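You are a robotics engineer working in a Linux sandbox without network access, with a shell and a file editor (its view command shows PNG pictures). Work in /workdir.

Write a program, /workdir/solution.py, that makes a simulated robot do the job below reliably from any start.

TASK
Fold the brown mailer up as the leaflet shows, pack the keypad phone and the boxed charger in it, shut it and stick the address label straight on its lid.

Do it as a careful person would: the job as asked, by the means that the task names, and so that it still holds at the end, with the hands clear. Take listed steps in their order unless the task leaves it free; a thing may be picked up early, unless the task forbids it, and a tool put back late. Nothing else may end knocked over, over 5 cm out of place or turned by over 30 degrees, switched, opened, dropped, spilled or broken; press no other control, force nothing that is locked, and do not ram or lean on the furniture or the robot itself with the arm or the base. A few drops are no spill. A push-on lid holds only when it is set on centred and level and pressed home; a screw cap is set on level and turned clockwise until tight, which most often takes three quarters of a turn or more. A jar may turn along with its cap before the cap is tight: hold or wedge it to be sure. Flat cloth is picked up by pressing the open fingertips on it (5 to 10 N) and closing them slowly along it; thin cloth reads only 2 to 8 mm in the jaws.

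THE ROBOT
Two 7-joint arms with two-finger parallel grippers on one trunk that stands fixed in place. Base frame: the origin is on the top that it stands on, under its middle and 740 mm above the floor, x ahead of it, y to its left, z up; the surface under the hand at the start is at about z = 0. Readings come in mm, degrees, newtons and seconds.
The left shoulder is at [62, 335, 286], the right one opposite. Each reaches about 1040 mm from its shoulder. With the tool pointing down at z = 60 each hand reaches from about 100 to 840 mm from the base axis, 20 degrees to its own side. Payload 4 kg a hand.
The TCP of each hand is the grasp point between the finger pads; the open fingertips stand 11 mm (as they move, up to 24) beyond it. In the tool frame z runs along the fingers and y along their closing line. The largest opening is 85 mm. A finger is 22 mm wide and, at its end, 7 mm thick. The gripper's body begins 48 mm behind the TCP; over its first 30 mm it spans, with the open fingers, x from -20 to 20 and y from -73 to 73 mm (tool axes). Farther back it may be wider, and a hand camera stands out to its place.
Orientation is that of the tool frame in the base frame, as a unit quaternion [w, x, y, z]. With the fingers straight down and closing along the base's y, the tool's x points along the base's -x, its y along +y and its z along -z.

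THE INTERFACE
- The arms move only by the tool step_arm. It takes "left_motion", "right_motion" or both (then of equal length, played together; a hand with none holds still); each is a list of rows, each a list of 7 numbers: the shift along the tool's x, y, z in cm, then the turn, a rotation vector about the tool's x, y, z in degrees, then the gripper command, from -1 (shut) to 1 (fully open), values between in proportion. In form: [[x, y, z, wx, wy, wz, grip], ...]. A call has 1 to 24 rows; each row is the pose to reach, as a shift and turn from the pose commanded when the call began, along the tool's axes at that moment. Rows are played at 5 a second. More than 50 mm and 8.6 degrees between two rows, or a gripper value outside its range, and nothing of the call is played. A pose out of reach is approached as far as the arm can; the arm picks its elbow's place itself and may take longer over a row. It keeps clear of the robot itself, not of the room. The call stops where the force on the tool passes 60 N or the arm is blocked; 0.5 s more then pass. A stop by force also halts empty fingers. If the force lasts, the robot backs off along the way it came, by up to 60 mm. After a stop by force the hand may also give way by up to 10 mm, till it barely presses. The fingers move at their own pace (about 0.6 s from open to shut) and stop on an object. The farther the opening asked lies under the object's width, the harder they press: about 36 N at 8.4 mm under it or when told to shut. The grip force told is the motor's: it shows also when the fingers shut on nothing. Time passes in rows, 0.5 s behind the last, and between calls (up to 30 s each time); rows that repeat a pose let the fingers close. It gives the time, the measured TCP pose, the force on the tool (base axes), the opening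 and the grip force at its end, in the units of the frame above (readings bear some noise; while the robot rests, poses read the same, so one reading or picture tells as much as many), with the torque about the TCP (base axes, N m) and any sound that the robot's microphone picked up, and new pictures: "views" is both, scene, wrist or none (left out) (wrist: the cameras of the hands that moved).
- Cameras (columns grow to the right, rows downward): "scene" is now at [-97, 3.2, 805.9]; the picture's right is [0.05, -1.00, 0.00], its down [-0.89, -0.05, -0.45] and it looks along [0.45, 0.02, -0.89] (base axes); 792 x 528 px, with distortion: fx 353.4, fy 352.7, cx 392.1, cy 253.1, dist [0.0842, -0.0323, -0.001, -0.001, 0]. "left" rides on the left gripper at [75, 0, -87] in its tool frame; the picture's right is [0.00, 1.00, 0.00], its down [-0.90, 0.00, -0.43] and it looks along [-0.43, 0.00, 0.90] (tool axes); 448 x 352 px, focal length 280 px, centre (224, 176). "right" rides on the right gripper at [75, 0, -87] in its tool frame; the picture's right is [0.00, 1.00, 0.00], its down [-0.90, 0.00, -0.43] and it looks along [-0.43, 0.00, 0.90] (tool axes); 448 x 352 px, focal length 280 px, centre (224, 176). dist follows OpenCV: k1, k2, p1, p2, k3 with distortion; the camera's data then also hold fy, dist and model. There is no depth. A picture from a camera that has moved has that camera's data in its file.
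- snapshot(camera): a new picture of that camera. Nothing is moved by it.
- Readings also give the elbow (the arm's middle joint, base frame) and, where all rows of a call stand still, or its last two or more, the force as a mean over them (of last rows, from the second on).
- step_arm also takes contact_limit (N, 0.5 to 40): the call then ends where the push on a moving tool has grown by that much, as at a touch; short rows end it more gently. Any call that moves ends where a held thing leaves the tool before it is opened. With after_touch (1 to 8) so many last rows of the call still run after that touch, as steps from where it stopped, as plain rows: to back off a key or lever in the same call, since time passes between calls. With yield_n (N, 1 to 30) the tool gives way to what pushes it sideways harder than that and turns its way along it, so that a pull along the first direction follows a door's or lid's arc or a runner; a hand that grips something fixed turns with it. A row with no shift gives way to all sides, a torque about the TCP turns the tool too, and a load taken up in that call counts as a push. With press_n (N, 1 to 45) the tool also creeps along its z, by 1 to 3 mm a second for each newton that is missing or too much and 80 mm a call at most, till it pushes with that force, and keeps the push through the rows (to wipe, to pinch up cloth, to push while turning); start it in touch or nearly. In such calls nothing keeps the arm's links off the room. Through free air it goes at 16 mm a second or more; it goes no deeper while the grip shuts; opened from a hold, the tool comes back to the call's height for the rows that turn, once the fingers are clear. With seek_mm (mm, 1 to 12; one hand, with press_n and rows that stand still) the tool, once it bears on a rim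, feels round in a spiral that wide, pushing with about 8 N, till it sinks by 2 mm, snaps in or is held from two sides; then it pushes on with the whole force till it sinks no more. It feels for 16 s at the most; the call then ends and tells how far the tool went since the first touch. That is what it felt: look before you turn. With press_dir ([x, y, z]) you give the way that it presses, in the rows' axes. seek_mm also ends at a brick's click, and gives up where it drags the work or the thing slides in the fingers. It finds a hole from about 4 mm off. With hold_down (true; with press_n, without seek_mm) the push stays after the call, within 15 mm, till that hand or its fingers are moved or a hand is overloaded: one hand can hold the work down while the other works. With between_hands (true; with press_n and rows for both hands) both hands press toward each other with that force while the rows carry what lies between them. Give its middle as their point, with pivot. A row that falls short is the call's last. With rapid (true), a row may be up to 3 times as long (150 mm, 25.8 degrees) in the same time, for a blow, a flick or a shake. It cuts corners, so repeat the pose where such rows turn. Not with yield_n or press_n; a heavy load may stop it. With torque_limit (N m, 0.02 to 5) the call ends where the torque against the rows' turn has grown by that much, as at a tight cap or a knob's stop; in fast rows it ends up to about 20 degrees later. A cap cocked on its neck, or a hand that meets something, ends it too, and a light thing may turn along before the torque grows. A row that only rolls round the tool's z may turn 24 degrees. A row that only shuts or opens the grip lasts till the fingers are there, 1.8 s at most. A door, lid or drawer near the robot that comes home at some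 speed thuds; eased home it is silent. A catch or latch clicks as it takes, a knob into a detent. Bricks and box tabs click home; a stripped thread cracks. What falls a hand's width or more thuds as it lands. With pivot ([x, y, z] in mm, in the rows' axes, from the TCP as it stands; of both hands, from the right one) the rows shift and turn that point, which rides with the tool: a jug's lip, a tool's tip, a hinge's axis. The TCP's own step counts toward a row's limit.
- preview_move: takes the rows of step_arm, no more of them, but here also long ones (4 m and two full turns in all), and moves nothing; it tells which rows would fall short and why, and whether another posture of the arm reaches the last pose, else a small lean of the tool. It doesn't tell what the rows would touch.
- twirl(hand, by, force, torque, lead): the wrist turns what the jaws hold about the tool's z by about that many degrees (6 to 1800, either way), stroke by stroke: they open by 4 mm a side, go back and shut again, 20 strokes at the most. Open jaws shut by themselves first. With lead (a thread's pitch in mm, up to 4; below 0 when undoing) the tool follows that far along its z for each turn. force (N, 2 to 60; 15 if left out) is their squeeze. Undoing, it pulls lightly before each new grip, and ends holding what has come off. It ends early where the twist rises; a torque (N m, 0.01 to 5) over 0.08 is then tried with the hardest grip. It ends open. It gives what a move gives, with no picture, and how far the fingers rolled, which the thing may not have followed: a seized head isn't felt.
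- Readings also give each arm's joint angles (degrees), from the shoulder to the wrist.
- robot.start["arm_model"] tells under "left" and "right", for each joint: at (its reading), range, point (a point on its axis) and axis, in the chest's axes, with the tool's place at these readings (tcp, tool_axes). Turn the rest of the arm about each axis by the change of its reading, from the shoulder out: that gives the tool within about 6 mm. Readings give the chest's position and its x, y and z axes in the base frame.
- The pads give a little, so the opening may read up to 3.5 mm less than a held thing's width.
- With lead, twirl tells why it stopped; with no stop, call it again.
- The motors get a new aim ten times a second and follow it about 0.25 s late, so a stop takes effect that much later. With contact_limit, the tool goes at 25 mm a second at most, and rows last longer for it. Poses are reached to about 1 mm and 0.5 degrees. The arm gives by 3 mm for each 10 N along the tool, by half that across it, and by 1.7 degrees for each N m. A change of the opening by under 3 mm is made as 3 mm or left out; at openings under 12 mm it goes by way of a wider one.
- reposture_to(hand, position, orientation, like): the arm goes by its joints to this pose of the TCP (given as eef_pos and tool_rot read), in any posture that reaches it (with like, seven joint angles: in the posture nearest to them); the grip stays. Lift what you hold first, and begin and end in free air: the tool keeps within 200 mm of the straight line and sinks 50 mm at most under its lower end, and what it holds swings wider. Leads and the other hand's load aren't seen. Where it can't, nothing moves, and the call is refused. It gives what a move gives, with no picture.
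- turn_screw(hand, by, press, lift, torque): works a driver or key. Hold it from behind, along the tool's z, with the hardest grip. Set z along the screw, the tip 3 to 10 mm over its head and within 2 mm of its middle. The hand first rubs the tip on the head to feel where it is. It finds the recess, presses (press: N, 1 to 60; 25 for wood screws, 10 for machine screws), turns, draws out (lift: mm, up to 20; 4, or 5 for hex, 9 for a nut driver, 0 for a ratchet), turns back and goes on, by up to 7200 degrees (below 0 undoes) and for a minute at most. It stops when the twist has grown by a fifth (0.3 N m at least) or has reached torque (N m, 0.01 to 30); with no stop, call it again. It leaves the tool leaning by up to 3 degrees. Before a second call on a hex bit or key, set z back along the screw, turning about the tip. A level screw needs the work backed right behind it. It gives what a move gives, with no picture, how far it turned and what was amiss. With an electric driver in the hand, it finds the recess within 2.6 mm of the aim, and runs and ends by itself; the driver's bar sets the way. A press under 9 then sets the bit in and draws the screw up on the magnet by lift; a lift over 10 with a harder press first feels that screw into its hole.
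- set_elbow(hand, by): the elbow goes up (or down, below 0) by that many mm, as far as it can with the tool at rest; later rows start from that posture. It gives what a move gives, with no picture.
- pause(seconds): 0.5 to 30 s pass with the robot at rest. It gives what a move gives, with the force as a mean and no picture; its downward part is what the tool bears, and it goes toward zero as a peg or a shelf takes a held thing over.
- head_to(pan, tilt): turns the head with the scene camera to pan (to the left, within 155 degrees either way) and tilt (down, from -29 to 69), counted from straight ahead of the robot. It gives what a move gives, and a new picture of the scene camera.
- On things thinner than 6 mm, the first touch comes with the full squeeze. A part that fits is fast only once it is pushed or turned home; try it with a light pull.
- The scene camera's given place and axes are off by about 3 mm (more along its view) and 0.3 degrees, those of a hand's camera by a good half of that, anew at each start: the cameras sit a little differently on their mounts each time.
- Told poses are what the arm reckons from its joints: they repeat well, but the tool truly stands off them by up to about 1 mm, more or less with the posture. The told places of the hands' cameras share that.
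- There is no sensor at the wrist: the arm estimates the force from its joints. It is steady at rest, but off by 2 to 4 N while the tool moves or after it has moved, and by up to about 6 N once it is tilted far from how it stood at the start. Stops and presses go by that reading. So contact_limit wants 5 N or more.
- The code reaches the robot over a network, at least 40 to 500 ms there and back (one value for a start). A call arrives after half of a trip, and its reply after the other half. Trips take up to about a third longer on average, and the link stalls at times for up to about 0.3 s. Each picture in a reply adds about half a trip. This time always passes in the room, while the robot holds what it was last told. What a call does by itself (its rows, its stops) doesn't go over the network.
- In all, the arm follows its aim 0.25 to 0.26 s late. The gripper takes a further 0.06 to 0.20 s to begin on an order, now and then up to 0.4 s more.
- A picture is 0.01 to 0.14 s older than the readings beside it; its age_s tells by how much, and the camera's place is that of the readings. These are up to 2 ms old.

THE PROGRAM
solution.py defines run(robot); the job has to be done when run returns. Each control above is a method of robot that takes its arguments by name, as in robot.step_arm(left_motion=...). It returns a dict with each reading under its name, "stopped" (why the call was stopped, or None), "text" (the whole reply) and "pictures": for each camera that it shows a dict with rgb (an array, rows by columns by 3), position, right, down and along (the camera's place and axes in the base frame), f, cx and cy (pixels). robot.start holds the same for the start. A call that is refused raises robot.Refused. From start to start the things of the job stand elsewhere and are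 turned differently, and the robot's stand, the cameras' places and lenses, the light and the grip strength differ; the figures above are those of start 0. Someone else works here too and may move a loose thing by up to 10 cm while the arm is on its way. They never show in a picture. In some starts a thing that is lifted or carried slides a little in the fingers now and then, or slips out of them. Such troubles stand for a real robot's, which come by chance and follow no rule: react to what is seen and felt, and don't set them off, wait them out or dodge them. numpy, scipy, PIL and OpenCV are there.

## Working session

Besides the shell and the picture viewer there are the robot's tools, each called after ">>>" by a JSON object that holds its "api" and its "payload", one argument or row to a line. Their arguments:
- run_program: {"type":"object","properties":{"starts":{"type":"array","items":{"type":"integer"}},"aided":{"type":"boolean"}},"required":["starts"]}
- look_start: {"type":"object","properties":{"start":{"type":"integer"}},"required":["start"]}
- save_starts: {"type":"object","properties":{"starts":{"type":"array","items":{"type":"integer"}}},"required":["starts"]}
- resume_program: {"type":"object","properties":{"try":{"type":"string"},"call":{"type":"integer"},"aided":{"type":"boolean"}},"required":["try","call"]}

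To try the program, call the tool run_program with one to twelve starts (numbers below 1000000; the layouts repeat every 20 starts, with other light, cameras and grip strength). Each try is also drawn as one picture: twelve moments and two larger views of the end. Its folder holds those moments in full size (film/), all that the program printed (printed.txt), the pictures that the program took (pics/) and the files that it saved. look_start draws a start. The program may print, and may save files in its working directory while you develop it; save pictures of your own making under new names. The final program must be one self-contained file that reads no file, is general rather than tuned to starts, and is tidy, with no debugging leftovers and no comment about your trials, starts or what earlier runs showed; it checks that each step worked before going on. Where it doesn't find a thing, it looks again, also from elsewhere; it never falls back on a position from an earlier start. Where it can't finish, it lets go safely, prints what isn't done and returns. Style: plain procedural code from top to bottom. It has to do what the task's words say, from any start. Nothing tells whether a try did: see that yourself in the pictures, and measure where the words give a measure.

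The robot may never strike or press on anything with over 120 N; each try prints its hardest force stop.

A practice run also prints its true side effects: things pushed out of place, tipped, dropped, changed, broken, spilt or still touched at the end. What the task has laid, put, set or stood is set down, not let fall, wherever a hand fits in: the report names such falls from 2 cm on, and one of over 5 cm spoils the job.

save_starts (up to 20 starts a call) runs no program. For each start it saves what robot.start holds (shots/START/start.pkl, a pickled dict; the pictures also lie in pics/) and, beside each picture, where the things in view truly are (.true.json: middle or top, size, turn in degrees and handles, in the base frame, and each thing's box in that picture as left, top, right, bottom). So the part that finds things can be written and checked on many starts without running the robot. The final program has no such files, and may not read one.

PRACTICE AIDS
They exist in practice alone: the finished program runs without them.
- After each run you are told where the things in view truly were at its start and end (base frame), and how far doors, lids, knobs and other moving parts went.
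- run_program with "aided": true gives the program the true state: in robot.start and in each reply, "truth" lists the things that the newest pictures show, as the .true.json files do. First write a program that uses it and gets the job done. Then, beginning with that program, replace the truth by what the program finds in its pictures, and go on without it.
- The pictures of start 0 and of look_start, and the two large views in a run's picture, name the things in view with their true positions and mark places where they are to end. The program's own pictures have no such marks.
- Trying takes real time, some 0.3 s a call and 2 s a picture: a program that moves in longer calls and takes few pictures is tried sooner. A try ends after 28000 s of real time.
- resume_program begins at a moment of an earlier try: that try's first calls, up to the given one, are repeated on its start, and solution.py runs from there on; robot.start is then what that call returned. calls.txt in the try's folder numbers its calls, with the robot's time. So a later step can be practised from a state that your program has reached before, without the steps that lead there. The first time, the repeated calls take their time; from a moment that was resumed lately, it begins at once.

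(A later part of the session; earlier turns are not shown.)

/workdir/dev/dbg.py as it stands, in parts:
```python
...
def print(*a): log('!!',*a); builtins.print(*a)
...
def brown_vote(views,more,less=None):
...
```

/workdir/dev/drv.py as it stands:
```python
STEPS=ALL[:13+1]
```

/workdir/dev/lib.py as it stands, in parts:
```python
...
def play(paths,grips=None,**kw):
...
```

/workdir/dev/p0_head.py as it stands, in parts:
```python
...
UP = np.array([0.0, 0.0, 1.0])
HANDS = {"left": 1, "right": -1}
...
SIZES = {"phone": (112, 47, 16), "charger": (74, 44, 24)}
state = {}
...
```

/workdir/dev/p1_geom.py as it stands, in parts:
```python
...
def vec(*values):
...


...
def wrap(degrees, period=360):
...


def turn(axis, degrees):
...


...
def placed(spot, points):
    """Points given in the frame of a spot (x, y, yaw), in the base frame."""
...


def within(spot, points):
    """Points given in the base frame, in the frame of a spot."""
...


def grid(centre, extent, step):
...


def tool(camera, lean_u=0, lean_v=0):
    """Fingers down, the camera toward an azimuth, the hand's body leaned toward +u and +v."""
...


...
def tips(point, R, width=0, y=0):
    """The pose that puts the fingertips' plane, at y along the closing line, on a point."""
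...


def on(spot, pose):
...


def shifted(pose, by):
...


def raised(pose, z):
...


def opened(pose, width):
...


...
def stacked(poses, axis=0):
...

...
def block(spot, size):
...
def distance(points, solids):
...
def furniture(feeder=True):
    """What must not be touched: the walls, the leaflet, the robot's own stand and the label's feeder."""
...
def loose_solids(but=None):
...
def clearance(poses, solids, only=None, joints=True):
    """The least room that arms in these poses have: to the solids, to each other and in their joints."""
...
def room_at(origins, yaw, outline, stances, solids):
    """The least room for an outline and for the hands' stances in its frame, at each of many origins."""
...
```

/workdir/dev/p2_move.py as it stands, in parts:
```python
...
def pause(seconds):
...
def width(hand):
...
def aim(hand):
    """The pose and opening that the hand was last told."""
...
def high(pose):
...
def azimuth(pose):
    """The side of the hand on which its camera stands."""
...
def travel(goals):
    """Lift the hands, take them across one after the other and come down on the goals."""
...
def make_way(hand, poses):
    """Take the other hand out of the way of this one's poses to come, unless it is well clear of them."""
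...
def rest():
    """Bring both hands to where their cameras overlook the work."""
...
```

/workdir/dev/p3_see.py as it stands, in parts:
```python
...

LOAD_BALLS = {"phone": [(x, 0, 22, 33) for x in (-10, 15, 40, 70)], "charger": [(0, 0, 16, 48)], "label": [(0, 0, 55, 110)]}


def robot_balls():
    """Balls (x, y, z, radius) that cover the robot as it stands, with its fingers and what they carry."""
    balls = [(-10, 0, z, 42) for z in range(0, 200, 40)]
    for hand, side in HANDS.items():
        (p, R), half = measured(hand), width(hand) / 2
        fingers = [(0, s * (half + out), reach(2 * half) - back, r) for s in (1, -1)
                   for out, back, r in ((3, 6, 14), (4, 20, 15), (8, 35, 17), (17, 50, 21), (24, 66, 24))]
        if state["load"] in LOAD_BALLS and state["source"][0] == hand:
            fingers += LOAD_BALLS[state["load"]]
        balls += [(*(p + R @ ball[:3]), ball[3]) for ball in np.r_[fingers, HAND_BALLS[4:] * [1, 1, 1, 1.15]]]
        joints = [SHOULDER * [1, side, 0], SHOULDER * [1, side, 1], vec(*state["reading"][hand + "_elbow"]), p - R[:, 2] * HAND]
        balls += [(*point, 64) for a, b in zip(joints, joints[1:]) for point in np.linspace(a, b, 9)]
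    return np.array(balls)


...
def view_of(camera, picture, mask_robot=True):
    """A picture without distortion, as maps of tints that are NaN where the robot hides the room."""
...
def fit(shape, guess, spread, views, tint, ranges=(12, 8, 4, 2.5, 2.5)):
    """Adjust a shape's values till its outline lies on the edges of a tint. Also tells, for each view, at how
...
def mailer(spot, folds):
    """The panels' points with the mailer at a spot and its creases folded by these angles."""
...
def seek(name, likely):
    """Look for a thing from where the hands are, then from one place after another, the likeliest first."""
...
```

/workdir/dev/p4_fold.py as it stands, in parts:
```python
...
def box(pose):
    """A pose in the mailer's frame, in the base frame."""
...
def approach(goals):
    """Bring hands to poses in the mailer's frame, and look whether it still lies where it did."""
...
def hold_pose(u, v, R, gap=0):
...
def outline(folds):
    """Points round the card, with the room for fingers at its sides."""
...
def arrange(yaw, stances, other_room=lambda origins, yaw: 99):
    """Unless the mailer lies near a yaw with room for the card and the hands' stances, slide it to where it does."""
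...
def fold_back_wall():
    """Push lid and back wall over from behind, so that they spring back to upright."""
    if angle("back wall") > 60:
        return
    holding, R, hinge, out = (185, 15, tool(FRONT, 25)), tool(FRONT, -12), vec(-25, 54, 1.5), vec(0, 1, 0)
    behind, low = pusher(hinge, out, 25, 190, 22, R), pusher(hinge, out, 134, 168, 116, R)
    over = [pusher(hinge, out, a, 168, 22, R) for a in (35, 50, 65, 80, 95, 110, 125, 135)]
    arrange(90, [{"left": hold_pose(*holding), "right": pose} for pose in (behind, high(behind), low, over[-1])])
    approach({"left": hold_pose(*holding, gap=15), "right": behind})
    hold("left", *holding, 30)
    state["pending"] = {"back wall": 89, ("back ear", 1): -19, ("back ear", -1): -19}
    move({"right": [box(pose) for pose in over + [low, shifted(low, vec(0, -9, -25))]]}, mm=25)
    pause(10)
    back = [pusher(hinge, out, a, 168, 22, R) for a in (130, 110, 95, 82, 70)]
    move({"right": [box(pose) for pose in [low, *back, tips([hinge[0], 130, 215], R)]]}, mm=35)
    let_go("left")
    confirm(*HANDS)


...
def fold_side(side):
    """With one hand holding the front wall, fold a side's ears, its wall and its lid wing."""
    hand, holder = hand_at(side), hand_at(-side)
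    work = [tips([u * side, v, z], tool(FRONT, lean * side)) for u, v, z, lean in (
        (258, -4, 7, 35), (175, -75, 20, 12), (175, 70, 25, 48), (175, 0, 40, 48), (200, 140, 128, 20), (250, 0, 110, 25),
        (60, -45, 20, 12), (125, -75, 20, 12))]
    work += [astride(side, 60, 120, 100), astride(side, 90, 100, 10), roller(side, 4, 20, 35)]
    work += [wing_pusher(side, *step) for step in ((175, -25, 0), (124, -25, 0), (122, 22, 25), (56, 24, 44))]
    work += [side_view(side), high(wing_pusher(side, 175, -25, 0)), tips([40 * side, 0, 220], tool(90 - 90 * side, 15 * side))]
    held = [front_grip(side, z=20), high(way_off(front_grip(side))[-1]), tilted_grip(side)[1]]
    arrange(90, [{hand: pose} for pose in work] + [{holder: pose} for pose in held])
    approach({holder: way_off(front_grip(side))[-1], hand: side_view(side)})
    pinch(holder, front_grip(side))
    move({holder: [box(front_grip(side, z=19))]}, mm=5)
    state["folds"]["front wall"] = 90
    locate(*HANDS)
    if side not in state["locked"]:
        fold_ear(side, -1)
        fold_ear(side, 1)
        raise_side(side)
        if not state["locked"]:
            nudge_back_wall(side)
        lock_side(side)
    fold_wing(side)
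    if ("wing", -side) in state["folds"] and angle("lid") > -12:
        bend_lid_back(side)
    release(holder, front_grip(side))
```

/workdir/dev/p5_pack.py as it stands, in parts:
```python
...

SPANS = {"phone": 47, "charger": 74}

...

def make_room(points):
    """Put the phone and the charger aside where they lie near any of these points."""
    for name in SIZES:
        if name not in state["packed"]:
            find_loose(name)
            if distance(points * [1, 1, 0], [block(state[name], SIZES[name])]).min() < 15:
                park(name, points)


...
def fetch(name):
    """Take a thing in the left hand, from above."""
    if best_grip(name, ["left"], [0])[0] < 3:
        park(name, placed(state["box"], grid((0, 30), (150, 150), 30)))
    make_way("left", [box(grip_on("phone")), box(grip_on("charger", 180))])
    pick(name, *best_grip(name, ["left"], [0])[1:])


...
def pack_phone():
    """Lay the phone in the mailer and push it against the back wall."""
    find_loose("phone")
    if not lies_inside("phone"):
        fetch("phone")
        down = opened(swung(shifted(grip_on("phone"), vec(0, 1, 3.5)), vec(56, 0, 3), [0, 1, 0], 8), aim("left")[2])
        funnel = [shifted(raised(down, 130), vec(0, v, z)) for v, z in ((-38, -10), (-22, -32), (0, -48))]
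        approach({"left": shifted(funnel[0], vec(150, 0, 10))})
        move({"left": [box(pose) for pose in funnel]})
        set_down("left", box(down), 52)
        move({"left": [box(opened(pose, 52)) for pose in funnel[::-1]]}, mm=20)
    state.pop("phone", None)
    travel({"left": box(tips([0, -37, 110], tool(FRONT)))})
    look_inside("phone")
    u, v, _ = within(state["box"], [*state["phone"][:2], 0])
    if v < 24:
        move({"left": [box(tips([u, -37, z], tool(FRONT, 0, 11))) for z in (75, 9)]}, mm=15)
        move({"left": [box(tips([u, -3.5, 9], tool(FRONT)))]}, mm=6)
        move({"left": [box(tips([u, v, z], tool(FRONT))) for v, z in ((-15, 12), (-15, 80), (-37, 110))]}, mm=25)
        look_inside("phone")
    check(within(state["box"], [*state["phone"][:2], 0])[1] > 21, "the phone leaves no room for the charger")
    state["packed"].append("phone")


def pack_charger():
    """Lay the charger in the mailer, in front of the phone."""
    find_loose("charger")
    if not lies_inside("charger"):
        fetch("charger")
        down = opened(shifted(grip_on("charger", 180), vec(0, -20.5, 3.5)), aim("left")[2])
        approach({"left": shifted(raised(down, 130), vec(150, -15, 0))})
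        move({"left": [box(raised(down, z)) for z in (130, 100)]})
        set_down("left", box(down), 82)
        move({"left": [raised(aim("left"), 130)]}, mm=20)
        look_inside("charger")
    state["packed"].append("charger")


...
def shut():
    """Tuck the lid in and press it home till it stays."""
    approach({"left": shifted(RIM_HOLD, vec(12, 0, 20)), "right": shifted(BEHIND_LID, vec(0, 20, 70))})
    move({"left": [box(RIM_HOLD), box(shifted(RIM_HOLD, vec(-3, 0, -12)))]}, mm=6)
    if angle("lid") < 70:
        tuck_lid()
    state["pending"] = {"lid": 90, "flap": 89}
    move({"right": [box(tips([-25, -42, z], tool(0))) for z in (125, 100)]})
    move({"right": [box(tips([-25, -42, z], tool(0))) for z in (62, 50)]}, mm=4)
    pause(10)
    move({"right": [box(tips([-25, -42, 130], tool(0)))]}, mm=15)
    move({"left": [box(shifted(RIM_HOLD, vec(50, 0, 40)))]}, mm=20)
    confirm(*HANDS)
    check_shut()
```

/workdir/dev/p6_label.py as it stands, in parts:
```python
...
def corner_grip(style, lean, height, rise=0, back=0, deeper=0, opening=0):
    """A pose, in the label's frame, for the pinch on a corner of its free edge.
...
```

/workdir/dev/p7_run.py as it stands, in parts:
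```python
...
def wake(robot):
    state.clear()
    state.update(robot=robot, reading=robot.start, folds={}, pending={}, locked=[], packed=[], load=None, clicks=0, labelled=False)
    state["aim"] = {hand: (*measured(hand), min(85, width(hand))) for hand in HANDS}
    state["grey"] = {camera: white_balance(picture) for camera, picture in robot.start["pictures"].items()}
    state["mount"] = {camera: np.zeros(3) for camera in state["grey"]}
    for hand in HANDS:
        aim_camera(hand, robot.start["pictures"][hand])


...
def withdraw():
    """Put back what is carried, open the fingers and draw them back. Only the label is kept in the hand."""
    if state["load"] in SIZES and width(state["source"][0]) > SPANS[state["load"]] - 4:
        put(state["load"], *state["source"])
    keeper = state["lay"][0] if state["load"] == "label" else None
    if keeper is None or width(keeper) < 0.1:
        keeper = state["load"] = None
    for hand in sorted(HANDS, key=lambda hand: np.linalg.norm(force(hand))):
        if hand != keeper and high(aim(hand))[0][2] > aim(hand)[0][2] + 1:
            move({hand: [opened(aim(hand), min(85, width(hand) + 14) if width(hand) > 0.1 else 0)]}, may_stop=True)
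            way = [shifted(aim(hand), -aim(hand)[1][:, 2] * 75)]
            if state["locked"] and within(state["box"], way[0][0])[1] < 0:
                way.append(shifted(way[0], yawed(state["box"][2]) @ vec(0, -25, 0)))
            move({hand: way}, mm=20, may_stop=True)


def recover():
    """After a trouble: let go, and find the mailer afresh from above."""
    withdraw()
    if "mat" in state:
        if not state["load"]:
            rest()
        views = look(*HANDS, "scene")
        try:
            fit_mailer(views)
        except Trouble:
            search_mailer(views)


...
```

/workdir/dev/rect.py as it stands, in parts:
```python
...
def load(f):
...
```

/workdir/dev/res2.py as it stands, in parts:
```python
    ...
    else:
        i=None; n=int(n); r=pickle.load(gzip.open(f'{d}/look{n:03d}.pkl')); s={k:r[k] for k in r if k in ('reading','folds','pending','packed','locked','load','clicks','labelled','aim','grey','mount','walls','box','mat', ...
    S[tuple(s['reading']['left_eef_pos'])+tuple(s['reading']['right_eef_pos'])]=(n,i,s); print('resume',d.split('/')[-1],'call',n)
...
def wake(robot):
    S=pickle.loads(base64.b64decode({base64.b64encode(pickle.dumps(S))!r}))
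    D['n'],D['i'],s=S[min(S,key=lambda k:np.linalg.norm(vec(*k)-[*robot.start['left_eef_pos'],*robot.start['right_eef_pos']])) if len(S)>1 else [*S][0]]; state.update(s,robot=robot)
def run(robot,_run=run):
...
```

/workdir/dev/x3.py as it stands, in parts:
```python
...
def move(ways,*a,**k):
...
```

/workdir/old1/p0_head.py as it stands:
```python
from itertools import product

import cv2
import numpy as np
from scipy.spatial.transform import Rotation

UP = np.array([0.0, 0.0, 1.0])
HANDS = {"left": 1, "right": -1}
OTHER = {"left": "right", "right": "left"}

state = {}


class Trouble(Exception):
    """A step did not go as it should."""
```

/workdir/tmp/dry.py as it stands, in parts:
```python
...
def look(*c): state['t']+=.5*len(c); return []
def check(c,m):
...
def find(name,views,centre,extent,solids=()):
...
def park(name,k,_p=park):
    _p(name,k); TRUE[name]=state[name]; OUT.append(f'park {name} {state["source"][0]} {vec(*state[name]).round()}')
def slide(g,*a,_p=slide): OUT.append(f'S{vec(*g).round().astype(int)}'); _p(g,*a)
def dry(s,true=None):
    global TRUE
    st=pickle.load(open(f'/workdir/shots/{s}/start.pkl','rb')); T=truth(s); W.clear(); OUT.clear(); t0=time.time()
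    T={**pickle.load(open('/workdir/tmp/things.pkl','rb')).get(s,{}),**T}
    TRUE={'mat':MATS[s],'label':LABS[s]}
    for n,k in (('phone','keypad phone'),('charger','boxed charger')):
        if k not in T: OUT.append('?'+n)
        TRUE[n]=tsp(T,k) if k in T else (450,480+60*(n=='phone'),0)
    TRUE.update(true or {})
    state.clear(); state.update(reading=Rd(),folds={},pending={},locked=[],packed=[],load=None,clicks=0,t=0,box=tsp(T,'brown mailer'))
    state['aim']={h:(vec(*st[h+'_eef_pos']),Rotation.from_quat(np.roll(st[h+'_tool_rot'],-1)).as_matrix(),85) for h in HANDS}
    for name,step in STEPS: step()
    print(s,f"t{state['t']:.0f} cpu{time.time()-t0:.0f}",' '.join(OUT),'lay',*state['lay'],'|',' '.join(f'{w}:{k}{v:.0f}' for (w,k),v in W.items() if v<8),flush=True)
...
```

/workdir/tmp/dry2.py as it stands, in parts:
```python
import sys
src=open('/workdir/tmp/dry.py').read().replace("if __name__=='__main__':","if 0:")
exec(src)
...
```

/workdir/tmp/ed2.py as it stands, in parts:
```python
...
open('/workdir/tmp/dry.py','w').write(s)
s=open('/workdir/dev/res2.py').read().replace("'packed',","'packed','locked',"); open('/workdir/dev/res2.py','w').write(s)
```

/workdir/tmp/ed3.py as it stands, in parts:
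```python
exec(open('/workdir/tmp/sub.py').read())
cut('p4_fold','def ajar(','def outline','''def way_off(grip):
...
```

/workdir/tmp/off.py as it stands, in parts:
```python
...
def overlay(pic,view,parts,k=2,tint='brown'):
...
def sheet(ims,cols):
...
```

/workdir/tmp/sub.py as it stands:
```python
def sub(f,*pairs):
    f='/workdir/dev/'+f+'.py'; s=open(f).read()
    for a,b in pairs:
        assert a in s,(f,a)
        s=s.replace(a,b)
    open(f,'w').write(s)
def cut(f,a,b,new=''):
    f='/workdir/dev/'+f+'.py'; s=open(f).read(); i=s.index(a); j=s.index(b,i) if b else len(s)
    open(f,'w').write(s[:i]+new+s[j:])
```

View /workdir/tmp/a.png

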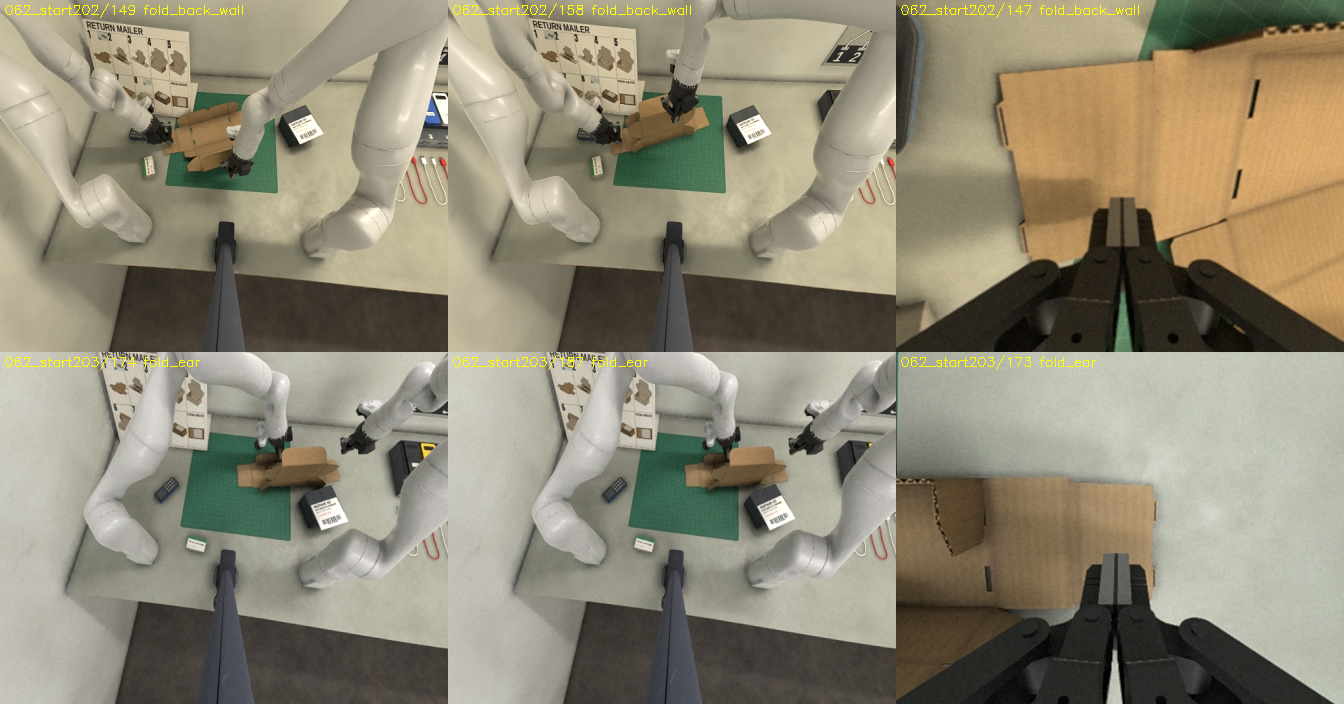

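```bash
cd /workdir; python - <<'E'
exec(open('/workdir/tmp/sub.py').read())
cut('p5_pack','SPANS = {','def make_room(points):','''FLIPS = {"phone": (0, 180), "charger": (0, 90, 180, 270)}
LEANS = 0, -20, 20, -35, 35


def grip_on(name, flip=0, lean=0, play=0):
    """A grip in a thing's own frame: the phone across its width near one end, the charger across its middle."""
    point, R = (vec(-30, 0, 8), tool(0)) if name == "phone" else (vec(0, 0, 10), tool(90))
    span = SIZES[name][0 if name == "charger" and flip % 180 == 0 else 1]
    return on((0, 0, flip), tips(point, turn(R[:, 1], lean) @ R, min(85, span + play)))


def hover(name, flip, lean):
    """The pose, behind a grip, from which the open hand's camera shows the thing."""
    wide = grip_on(name, flip, lean, 17)
    return shifted(wide, wide[1] @ vec(20 if name == "phone" else 0, 0, -100))


def best_grip(name, hands=("left",), flips=(0, 180), leans=(0,)):
    """The room for the best grip on a loose thing, and its hand, flip and lean."""
    top = mailer((0, 0, 0), state["folds"])[..., 2].max()
    solids = furniture() + loose_solids(but=name)
    solids.append(block((*placed(state["box"], [0, 30, 0])[:2], state["box"][2]), (200, 180, top)))
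    options, bias = [], np.clip(4 + state[name][1] / 25, -10, 10)
    for hand, flip, lean in product(hands, flips, leans):
        pose, above = on(state[name], grip_on(name, flip, lean)), on(state[name], hover(name, flip, lean))
        room = clearance({hand: stacked([pose, high(pose), above, high(above)])}, solids).min()
        room -= 25 * state["unreached"].count((hand, flip))
        score = min(3 * room, room, 20) - abs(lean) / 5 - abs(wrap(azimuth(pose) - 45)) / 25 + HANDS[hand] * bias
        options.append((score, room, hand, flip, lean))
    return max(options)[1:]


def find_loose(name):
    if name not in state:
        seek(name, placed(state["mat"], [-140, 300, 0]))


def pick(name, hand, flip, lean):
    """Look at a thing from close above, grip it and lift it."""
    wide, snug = grip_on(name, flip, lean, 17), grip_on(name, flip, lean)
    state["unreached"].append((hand, flip))
    make_way(hand, [on(state[name], wide)])
    travel({hand: on(state[name], hover(name, flip, lean))})
    state["unreached"].clear()
    before = state.pop(name)
    spot = find(name, look(hand), before, (30, 30))
    check(spot, f"the {name} is not where it was")
    spot = (*spot[:2], before[2] + wrap(spot[2] - before[2], 180))
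    check(abs(spot[2] - before[2]) < 25, f"the {name} has turned")
    move({hand: [on(spot, shifted(wide, -wide[1][:, 2] * 40))]}, mm=30)
    move({hand: [on(spot, wide)]}, mm=8, contact_limit=12)
    grip = opened(on(spot, snug), snug[2] - 7)
    move({hand: [grip]})
    check(abs(width(hand) - snug[2]) < 4, f"the fingers did not close on the {name}")
    state.update(load=name, source=(hand, grip))
    move({hand: [shifted(grip, UP * 30)]}, mm=15)


def still_gripped():
    hand, grip = state["source"]
    return width(hand) > grip[2] + 3


def set_down(hand, way, play):
    """Lower what a hand carries along a way till it touches, and open the fingers by some play."""
    check(still_gripped(), f"the {state['load']} slipped")
    move({hand: [opened(pose, aim(hand)[2]) for pose in (*way[:-1], shifted(way[-1], -UP))]},
         mm=8, contact_limit=8, may_stop=True)
    check(aim(hand)[0][2] < way[-1][0][2] + 9, f"the {state['load']} met something on its way down")
    state["load"] = None
    move({hand: [opened(aim(hand), min(85, width(hand) + play))]})


def put(hand, grip):
    """Stand what a hand carries on the table."""
    travel({hand: opened(shifted(grip, UP * 25), aim(hand)[2])})
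    set_down(hand, [grip], 14)
    move({hand: [raised(aim(hand), 100)]}, mm=25)


def park(name, keep_clear):
    """Move a loose thing to where it is clear of some points and the left hand can take it from above."""
    _, hand, flip, lean = best_grip(name, HANDS, FLIPS[name], LEANS)
    grip, origins, options = grip_on(name, flip, lean), grid((370, 200), (220, 440), 20), []
    solids = furniture() + loose_solids(but=name)
    keep_clear = np.r_[keep_clear[::3], placed((410, 45, 90), outline({}))] * [1, 1, 0]
    free = np.linalg.norm(origins[:, None] - keep_clear, axis=2).min(1)
    free = np.minimum(free, within(state["mat"], origins)[:, 0] + 470)
    points = grid((0, 0), (56, 42), 14)
    for yaw in range(0, 360, 30):
        room = room_at(origins, yaw, points, [{hand: grip}, {hand: high(grip)}], solids)
        later = np.max([room_at(origins, yaw, points[:1], [{"left": grip_on(name, way)}], solids) for way in (0, 180)], axis=0)
        score = 2 * np.minimum(np.minimum(room, later), 25) + 20 * np.minimum(room - 4, 0)
        score += np.minimum(free - 80, 30) + np.minimum(origins[:, 1], 500) / 20
        score -= np.linalg.norm(origins[:, :2] - state[name][:2], axis=1) / 60 + abs(wrap(yaw - state[name][2])) / 40
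        options.append((score.max(), (*origins[score.argmax(), :2], yaw)))
    spot = max(options)[1]
    pick(name, hand, flip, lean)
    make_way(hand, [on(spot, grip)])
    put(hand, on(spot, grip))
    state[name] = spot


''')
sub('p5_pack',
 ('''    if best_grip(name, ["left"], [0])[0] < 3:''','''    if best_grip(name)[0] < 3:'''),
 ('''    pick(name, *best_grip(name, ["left"], [0])[1:])''','''    pick(name, *best_grip(name)[1:])'''),
 ('''set_down("left", box(down), 52)''','''set_down("left", [box(down)], 5)'''),
 ('''        down = opened(shifted(grip_on("charger", 180), vec(0, -20.5, 3.5)), aim("left")[2])
        approach({"left": shifted(raised(down, 130), vec(150, -15, 0))})
        move({"left": [box(raised(down, z)) for z in (130, 100)]})
        set_down("left", box(down), 82)
''','''        down = opened(shifted(grip_on("charger", 180), vec(0, -22.5, 3.5)), aim("left")[2])
        way = [shifted(down, vec(0, v, z)) for v, z in ((2, 96), (2, 66), (2, 48), (-4, 26), (-4, 11), (0, 3), (0, 0))]
        approach({"left": shifted(way[0], vec(150, -15, 0))})
        move({"left": [box(pose) for pose in way[:2]]})
        set_down("left", [box(pose) for pose in way[2:]], 9)
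'''),
 ('pause(10)\n    move({"right": [box(tips([-25, -42, 130]','pause(16)\n    move({"right": [box(tips([-25, -42, 130]'))
sub('p7_run',
 ('''    state.update(robot=robot, reading=robot.start, folds={}, pending={}, locked=[], packed=[], load=None, clicks=0, labelled=False)
''','''    state.update(robot=robot, reading=robot.start, folds={}, pending={}, locked=[], packed=[], unreached=[], load=None,
                 clicks=0, labelled=False)
'''),
 ('''    if state["load"] in SIZES and width(state["source"][0]) > SPANS[state["load"]] - 4:
        put(state["load"], *state["source"])
''','''    if state["load"] in SIZES and still_gripped():
        put(*state["source"])
'''),
 ('''        if not state["load"]:
            rest()
''','''        rest()
'''))
sub('p3_see',
 ('''LOAD_BALLS = {"phone": [(x, 0, 22, 33) for x in (-10, 15, 40, 70)], "charger": [(0, 0, 16, 48)], "label": [(0, 0, 55, 110)]}

''','''def load_balls():
    """Balls (x, y, z, radius), in the tool's frame, that cover what is carried."""
    if state["load"] == "label":
        p, R, _ = corner_grip(state["lay"][1], 0, 0, 90)
        return [(*(vec(x, 46, z) - p) @ R, 27) for x in (-42, -14, 14, 42) for z in (13, 42, 71)]
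    return [(x, 0, 22, 33) for x in (-10, 15, 40, 70)] if state["load"] == "phone" else [(0, 0, 16, 48)]

'''),
 ('''        if state["load"] in LOAD_BALLS and state["source"][0] == hand:
            fingers += LOAD_BALLS[state["load"]]
''','''        if state["load"] in (*SIZES, "label") and state["source"][0] == hand:
            fingers += load_balls()
'''))
sub('p4_fold',
 ('''    arrange(90, [{"left": hold_pose(*holding), "right": pose} for pose in (behind, high(behind), low, over[-1])])
''','''    folded_over = outline({**state["folds"], "back wall": 152})
    arrange(90, [{"left": hold_pose(*holding), "right": pose} for pose in (behind, high(behind), low, over[-1])],
            lambda origins, yaw: room_at(origins, yaw, folded_over, [], furniture()))
'''),
 ('(175, 70, 25, 48)','(173, 100, 20, 48)'))
s=open('tmp/dry.py').read()
s=s.replace("packed=[],load","packed=[],unreached=[],load").replace("{vec(*state[name]).round()}')","{vec(*state[name]).round()} gap{distance(placed(state[name],grid((0,0),(SIZES[name][0]//2,SIZES[name][1]//2),4)),loose_solids(but=name)+furniture()).min():.0f}')")
open('tmp/dry.py','w').write(s)
s=open('dev/res2.py').read().replace("'lay','lost')","'lay','unreached')").replace("state.update(s,robot=robot)","state.update({{'unreached':[],**s}},robot=robot)")
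open('dev/res2.py','w').write(s)
E
grep -n SPANS dev/p*.py; (python tmp/dry2.py 13 6 17 3 > tmp/o0 2>&1 & python tmp/dry2.py 13 16 2 9 > tmp/o1 2>&1; wait); cat tmp/o0 tmp/o1 | sed -E 's/\[ +/[/g; s/\.( |\])/\1/g; s/  +/ /g; s/array//g; s/np.float64//g' | cut -c1-500
cat > tmp/t1.py <<'E'
exec(open('/workdir/tmp/off.py').read())
def ld(run,ns):
    V=[];P=[]
    for n in ns:
        r=pickle.load(gzip.open(f'/workdir/runs/{run}/look{n:03d}.pkl')); state.update({k:v for k,v in r.items() if k not in('pictures','truth')})
        (c,p),=r['pictures'].items(); V.append(view_of(c,p)); P.append(p)
    return V,P
for run,ns in (('062_start203',(542,543,544)),('062_start207',(498,499,500)),('062_start201',(481,482,483))):
    V,P=ld(run,ns); parts=mailer(state['box'],state['folds'])
    print(fit(lambda v: mailer(v,state['folds']),state['box'],(5,5,2),V,'brown'),state['box'],brown_vote(V,parts))
    if run[-1]=='3': sheet([overlay(p,v,parts,1) for p,v in zip(P,V)],3)
E
python tmp/t1.py
```

```text
 J >rest right -13 q [-11 2 0 100 -0 78 -169] reach 479.0 p [378 -390 330] az 180 box [347 -177 -128]
 R pick park [(-30, 'left', 1)] {'left': (([402., 30., 240]), 0), 'right': (([330., -340., 255]), 0)} {'left': (([469., 46., 107]), -30, (-25.0), (-28.0))}
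 J >pick left -28 q [34 59 0 33 -2 123 -4] reach 706.0 p [469 46 239] az -30 box [365 30 90]
6 t891 cpu84 S[425 -285 0] S[500 -315 100] S[425 -240 100] S[320 -300 80] S[365 30 90] park phone left [390 360 150] gap34 park charger left [410 80 330] gap67 NOWAY:check park charger left [250 -240 30] gap99 lay right [1, 0, 15] 35 0 20 | >rest:rj-13 raise_lid:lh2 >fold_wing:lj7 >put:lj1 >pick:lj-28 >pick:lP-25 pick:lP-19
17 t907 cpu71 S[395 -255 0] park phone left [390 340 330] gap52 park charger left [390 180 60] gap80 S[380 30 80] park charger left [410 180 60] gap70 S[365 15 100] park charger left [550 -160 180] gap86 S[335 -240 80] S[395 0 90] park charger right [390 -240 180] gap141 lay right [1, 0, 0] 35 0 30 | pick:lj7 raise_lid:lh2 >fold_back_wall:rj8 >fold_side:lj-4 raise_side:rF4 >slide:lj4
 J >rest right -20 q [8 24 0 86 0 70 172] reach 541.0 p [519 -262 254] az 180 box [355 -53 -69]
 J >fold_wing left -10 q [38 39 0 146 -145 59 12] reach 240.0 p [314 -65 123] az 90 box [440 -240 100]
3 t806 cpu75 S[335 -120 -10] S[485 -60 120] S[440 -240 100] S[380 -75 90] park phone left [370 480 330] gap43 park charger left [370 500 180] gap60 lay right [1, 0, 30] 35 0 20 | >rest:rj-20 raise_end:lh6 >fold_back_wall:lj8 slide:lj6 fold_ear:rF-8 raise_side:lP6 >fold_wing:lj-10 fold_wing:lj-1
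 R approach slide [(-12, 'left', 1)] {'left': (([343., -189., 243]), 80), 'right': (([330., -385., 255]), 0)} {'left': (([424., -250., 120]), 80, (24.0), (-10.0))}
 J >slide left -10 q [58 66 0 6 -0 108 -138] reach 734.0 p [424 -250 240] az 80 box [365 -240 80]
16 t828 cpu70 S[410 -60 0] S[485 -15 110] S[425 0 100] S[365 -240 80] S[395 0 90] park phone left [350 500 180] gap75 park charger left [350 540 0] gap72 lay left [-1, 180, 60] 25 180 20 | >rest:lj-1 >slide:lj-10 pick:lj3
 J >rest left -29 q [5 13 0 93 0 73 175] reach 510.0 p [457 294 294] az -180 box [334 13 -115]
2 t865 cpu85 S[380 15 10] park phone right [390 420 60] gap44 S[500 -15 120] S[305 315 100] park phone left [430 540 270] gap50 park charger left [250 -220 30] gap84 S[290 -60 70] S[395 0 90] lay right [1, 0, 15] 35 0 20 | >rest:lj-29 >fold_wing:rj3 fold_side:rj6 release:rj6
 J >rest right -13 q [11 19 0 92 -0 69 169] reach 515.0 p [483 -250 260] az 180 box [289 -53 6]
9 t852 cpu71 S[350 -135 -10] S[380 105 100] park phone left [370 440 150] gap54 park charger left [590 -40 30] gap55 S[335 255 100] park phone left [450 440 90] gap46 S[305 -90 70] S[395 0 90] lay right [-1, 180, 30] 35 180 20 | >rest:rj-13 peel:rj6
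(array([380.2, -76.3,  90.9]), array([[ 0,  0],
       [71,  3],
       [88,  2]])) (np.float64(380.5036643764587), np.float64(-79.84431995906243), np.float64(90.8248855467969)) 0.927547563200417
(array([438.8,  82.6,  79.9]), array([[82,  3],
       [ 0,  0],
       [82,  1]])) (np.float64(441.09013797568264), np.float64(84.45144613410906), np.float64(79.51101112454295)) 0.869792779320658
(array([355.8,  18.6,  80.2]), array([[26,  1],
       [90,  0],
       [83,  0]])) (np.float64(355.4600961951942), np.float64(17.920237940903526), np.float64(80.12160441890221)) 0.9447804104292654
```

View /workdir/tmp/a.png

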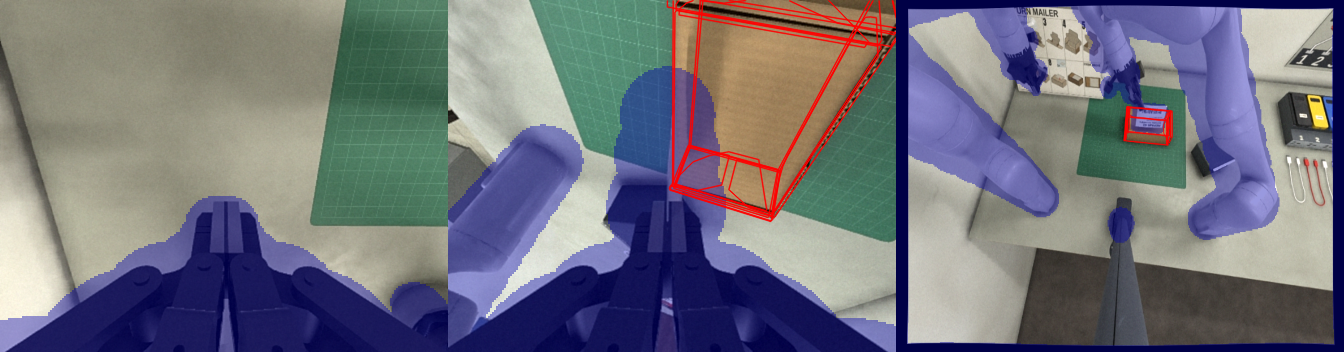

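```bash
cd /workdir && wc -l dev/p*.py && cat dev/p0_head.py dev/p1_geom.py
```

```text
   26 dev/p0_head.py
  205 dev/p1_geom.py
  226 dev/p2_move.py
  314 dev/p3_see.py
  500 dev/p4_fold.py
  241 dev/p5_pack.py
  139 dev/p6_label.py
  101 dev/p7_run.py
 1752 total
"""Fold a mailer from its flat blank, pack a phone and a charger in it, shut it and label it.

Lengths are in mm and angles in degrees. A pose is (position, rotation matrix, opening). A spot is (x, y, yaw) on
the table. In the mailer's frame u runs along its front wall and v toward its lid; a side is the sign of u.
"""
from itertools import permutations, product

import cv2
import numpy as np
from scipy.spatial.transform import Rotation

UP = np.array([0.0, 0.0, 1.0])
HANDS = {"left": 1, "right": -1}
OTHER = {"left": "right", "right": "left"}
SIZES = {"phone": (112, 47, 16), "charger": (74, 44, 24)}

state = {}


class Trouble(Exception):
    """A step did not go as it should."""


def check(condition, complaint):
    if not condition:
        raise Trouble(complaint)


# ------------------------------------------------------------------ geometry

def vec(*values):
    return np.array(values, float)


def unit(v):
    return np.asarray(v, float) / np.linalg.norm(v)


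def cos_sin(degrees):
    return np.cos(np.radians(degrees)), np.sin(np.radians(degrees))


def wrap(degrees, period=360):
    return (degrees + period / 2) % period - period / 2


def turn(axis, degrees):
    cross = np.cross(np.eye(3), unit(axis))
    c, s = cos_sin(degrees)
    return np.eye(3) + np.multiply.outer(s, cross) + np.multiply.outer(1 - c, cross @ cross)


def yawed(degrees):
    return turn(UP, degrees)


def angle_between(a, b):
    return np.degrees(Rotation.from_matrix(a.T @ b).magnitude())


def placed(spot, points):
    """Points given in the frame of a spot (x, y, yaw), in the base frame."""
    return np.asarray(points, float) @ yawed(spot[2]).T + [spot[0], spot[1], 0]


def within(spot, points):
    """Points given in the base frame, in the frame of a spot."""
    return (np.asarray(points, float) - [spot[0], spot[1], 0]) @ yawed(spot[2])


def grid(centre, extent, step):
    xs, ys = np.meshgrid(*(centre[i] + np.arange(-extent[i], extent[i] + 1.0, step) for i in (0, 1)))
    return np.c_[xs.ravel(), ys.ravel(), 0 * xs.ravel()]


def tool(camera, lean_u=0, lean_v=0):
    """Fingers down, the camera toward an azimuth, the hand's body leaned toward +u and +v."""
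    lean = Rotation.from_rotvec(np.radians([-lean_v, lean_u, 0])).as_matrix()
    return lean @ yawed(camera) @ np.diag([1.0, -1.0, -1.0])


def reach(width):
    """How far the fingertips stand beyond the TCP."""
    return np.sqrt(57.5 ** 2 - (width / 2 - 5.7) ** 2) - 33.3


def tips(point, R, width=0, y=0):
    """The pose that puts the fingertips' plane, at y along the closing line, on a point."""
    return np.asarray(point, float) - R @ vec(0, y, reach(width)), R, width


def on(spot, pose):
    return placed(spot, pose[0]), yawed(spot[2]) @ pose[1], pose[2]


def shifted(pose, by):
    return pose[0] + by, pose[1], pose[2]


def raised(pose, z):
    return shifted(pose, UP * max(0, z - pose[0][2]))


def opened(pose, width):
    return pose[0], pose[1], width


def swung(pose, point, axis, degrees):
    """A pose turned about an axis through a point."""
    T = turn(axis, degrees)
    return point + T @ (pose[0] - point), T @ pose[1], pose[2]


def blend(a, b, t):
    spin = Rotation.from_matrix(a[1].T @ b[1]).as_rotvec()
    return a[0] + (b[0] - a[0]) * t, a[1] @ Rotation.from_rotvec(spin * t).as_matrix(), a[2] + (b[2] - a[2]) * t


def stacked(poses, axis=0):
    return [np.expand_dims(np.array(part), axis) for part in zip(*poses)]


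# ------------------------------------------------------- arms and obstacles

SHOULDER = vec(60, 330, 286)
UPPER_ARM, FOREARM, HAND = 421, 314, 310
LINK_RADII = 52, 55, 68, 76, 68, 55, 52, 52
HAND_BALLS = np.array([[0, 0, 10, 12], [0, 0, -10, 16], [0, 16, -32, 20], [0, -16, -32, 20], [0, 42, -66, 26],
                       [0, -42, -66, 26], [0, 0, -100, 42], [0, 0, -150, 45], [0, 0, -200, 47], [0, 0, -255, 47],
                       [0, 0, -310, 55], [75, 0, -95, 28], [45, 0, -185, 38]], float)


def posture(hand, p, R):
    """Joint angles, elbow and wrist with the elbow straight up; p and R may be stacks of poses."""
    mirror = vec(1, HANDS[hand], 1)
    p, R = p * mirror, R * np.outer(mirror, mirror)
    span = p - R[..., 2] * HAND - SHOULDER
    length = np.clip(np.linalg.norm(span, axis=-1), 120, UPPER_ARM + FOREARM - 1)
    heading = np.degrees(np.arctan2(span[..., 1], span[..., 0]))
    bend = np.degrees(np.arccos((length ** 2 - UPPER_ARM ** 2 - FOREARM ** 2) / (2 * UPPER_ARM * FOREARM)))
    pitch = np.degrees(np.arctan2(np.hypot(span[..., 0], span[..., 1]), span[..., 2])
                       - np.arccos((UPPER_ARM ** 2 + length ** 2 - FOREARM ** 2) / (2 * UPPER_ARM * length)))
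    W = np.swapaxes(yawed(heading) @ turn([0, 1, 0], pitch + bend), -1, -2) @ R @ yawed(180)
    wrist = np.degrees([np.arctan2(W[..., 1, 2], W[..., 0, 2]), np.arccos(np.clip(W[..., 2, 2], -1, 1)),
                        np.arctan2(W[..., 2, 1], -W[..., 2, 0])])
    elbow = SHOULDER + (yawed(heading) @ turn([0, 1, 0], pitch))[..., 2] * UPPER_ARM
    return np.stack([-heading, pitch, 0 * pitch, bend, *wrist], -1), elbow * mirror, (SHOULDER + span) * mirror


def pose_of(hand, q):
    """The poses for stacked joint angles with the elbow straight up."""
    mirror = vec(1, HANDS[hand], 1)
    upper = yawed(-q[..., 0]) @ turn([0, 1, 0], q[..., 1])
    fore = upper @ turn([0, 1, 0], q[..., 3])
    R = fore @ yawed(q[..., 4]) @ turn([0, 1, 0], q[..., 5]) @ yawed(q[..., 6] + 180)
    p = SHOULDER + upper[..., 2] * UPPER_ARM + fore[..., 2] * FOREARM + R[..., 2] * HAND
    return p * mirror, R * np.outer(mirror, mirror)


def body(hand, pose):
    """Balls (centres, radii) that cover an arm, and its margin to the joints' ends in about mm."""
    p, R = pose[:2]
    q, elbow, wrist = posture(hand, p, R)
    shoulder = SHOULDER * [1, HANDS[hand], 1]
    links = [shoulder + (elbow - shoulder) * t for t in (0.4, 0.6, 0.8, 1)]
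    links += [elbow + (wrist - elbow) * t for t in (0.2, 0.4, 0.6, 0.8)]
    balls = p[..., None, :] + HAND_BALLS[:, :3] @ np.swapaxes(R, -1, -2)
    margin = np.min([6 * (144 - q[..., 3]), 724 - np.linalg.norm(wrist - shoulder, axis=-1), 3 * (q[..., 5] - 12),
                     3 * (114 - q[..., 5]), 2 * (150 - abs(q[..., 4])), 3 * (165 - abs(q[..., 6]))], axis=0)
    return np.concatenate([balls, np.stack(links, -2)], -2), np.r_[HAND_BALLS[:, 3], LINK_RADII], margin


def solid(spot, planes):
    """A convex obstacle from planes (nx, ny, nz, offset) given in the frame of a spot."""
    planes = np.array(planes, float)
    normals = planes[:, :3] @ yawed(spot[2]).T
    return normals, planes[:, 3] + normals @ vec(spot[0], spot[1], 0)


def block(spot, size):
    a, b = size[0] / 2, size[1] / 2
    return solid(spot, [[1, 0, 0, a], [-1, 0, 0, a], [0, 1, 0, b], [0, -1, 0, b], [0, 0, 1, size[2]]])


def distance(points, solids):
    gaps = [(points @ normals.T - offsets).max(-1) for normals, offsets in solids]
    return np.min(gaps, axis=0) if gaps else np.full(points.shape[:-1], 1e3)


def walls(mat):
    """The two walls and the leaflet in their corner, from the spot of the green mat."""
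    return [solid(mat, [[-1, 0, 0, -315]]), solid(mat, [[0, -1, 0, -610]]),
            solid(mat, [[-0.94, 0, 0.34, -85], [0, -1, 0, -120], [0, 0, 1, 270]])]


def furniture(feeder=True):
    """What must not be touched: the walls, the leaflet, the robot's own stand and the label's feeder."""
    solids = state["walls"] + [block((-10, 0, 0), (110, 90, 900))]
    solids += [block((60, 330 * side, 0), (96, 96, 200)) for side in (1, -1)]
    if feeder and "label" in state:
        solids.append(block((*placed(state["label"], [0, 25, 0])[:2], state["label"][2]), (122, 144, 78)))
    return solids


def loose():
    """The names of the things that lie on the table, waiting to be packed."""
    return [name for name in SIZES if name in state and name not in state["packed"]]


def loose_solids(but=None):
    return [block(state[name], SIZES[name]) for name in loose() if name != but]


def clearance(poses, solids, only=None, joints=True):
    """The least room that arms in these poses have: to the solids, to each other and in their joints."""
    arms = [body(hand, pose) for hand, pose in poses.items()]
    gaps = [np.minimum(np.where(joints, margin, 1e3), (distance(centres, solids) - radii).min(-1))
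            for hand, (centres, radii, margin) in zip(poses, arms) if only in (None, hand)]
    if len(arms) == 2:
        (a, ra, _), (b, rb, _) = arms
        gaps.append((np.linalg.norm(a[..., :, None, :] - b[..., None, :, :], axis=-1) - ra[:, None] - rb).min((-1, -2)))
    return np.min(np.broadcast_arrays(*gaps), axis=0)


def room_at(origins, yaw, outline, stances, solids):
    """The least room for an outline and for the hands' stances in its frame, at each of many origins."""
    turning = yawed(yaw)
    gaps = [distance(origins[:, None] + outline @ turning.T, solids).min(1)]
    for stance in stances:
        gaps.append(clearance({hand: (origins + turning @ pose[0], turning @ pose[1]) for hand, pose in stance.items()}, solids))
    return np.min(gaps, axis=0)
```

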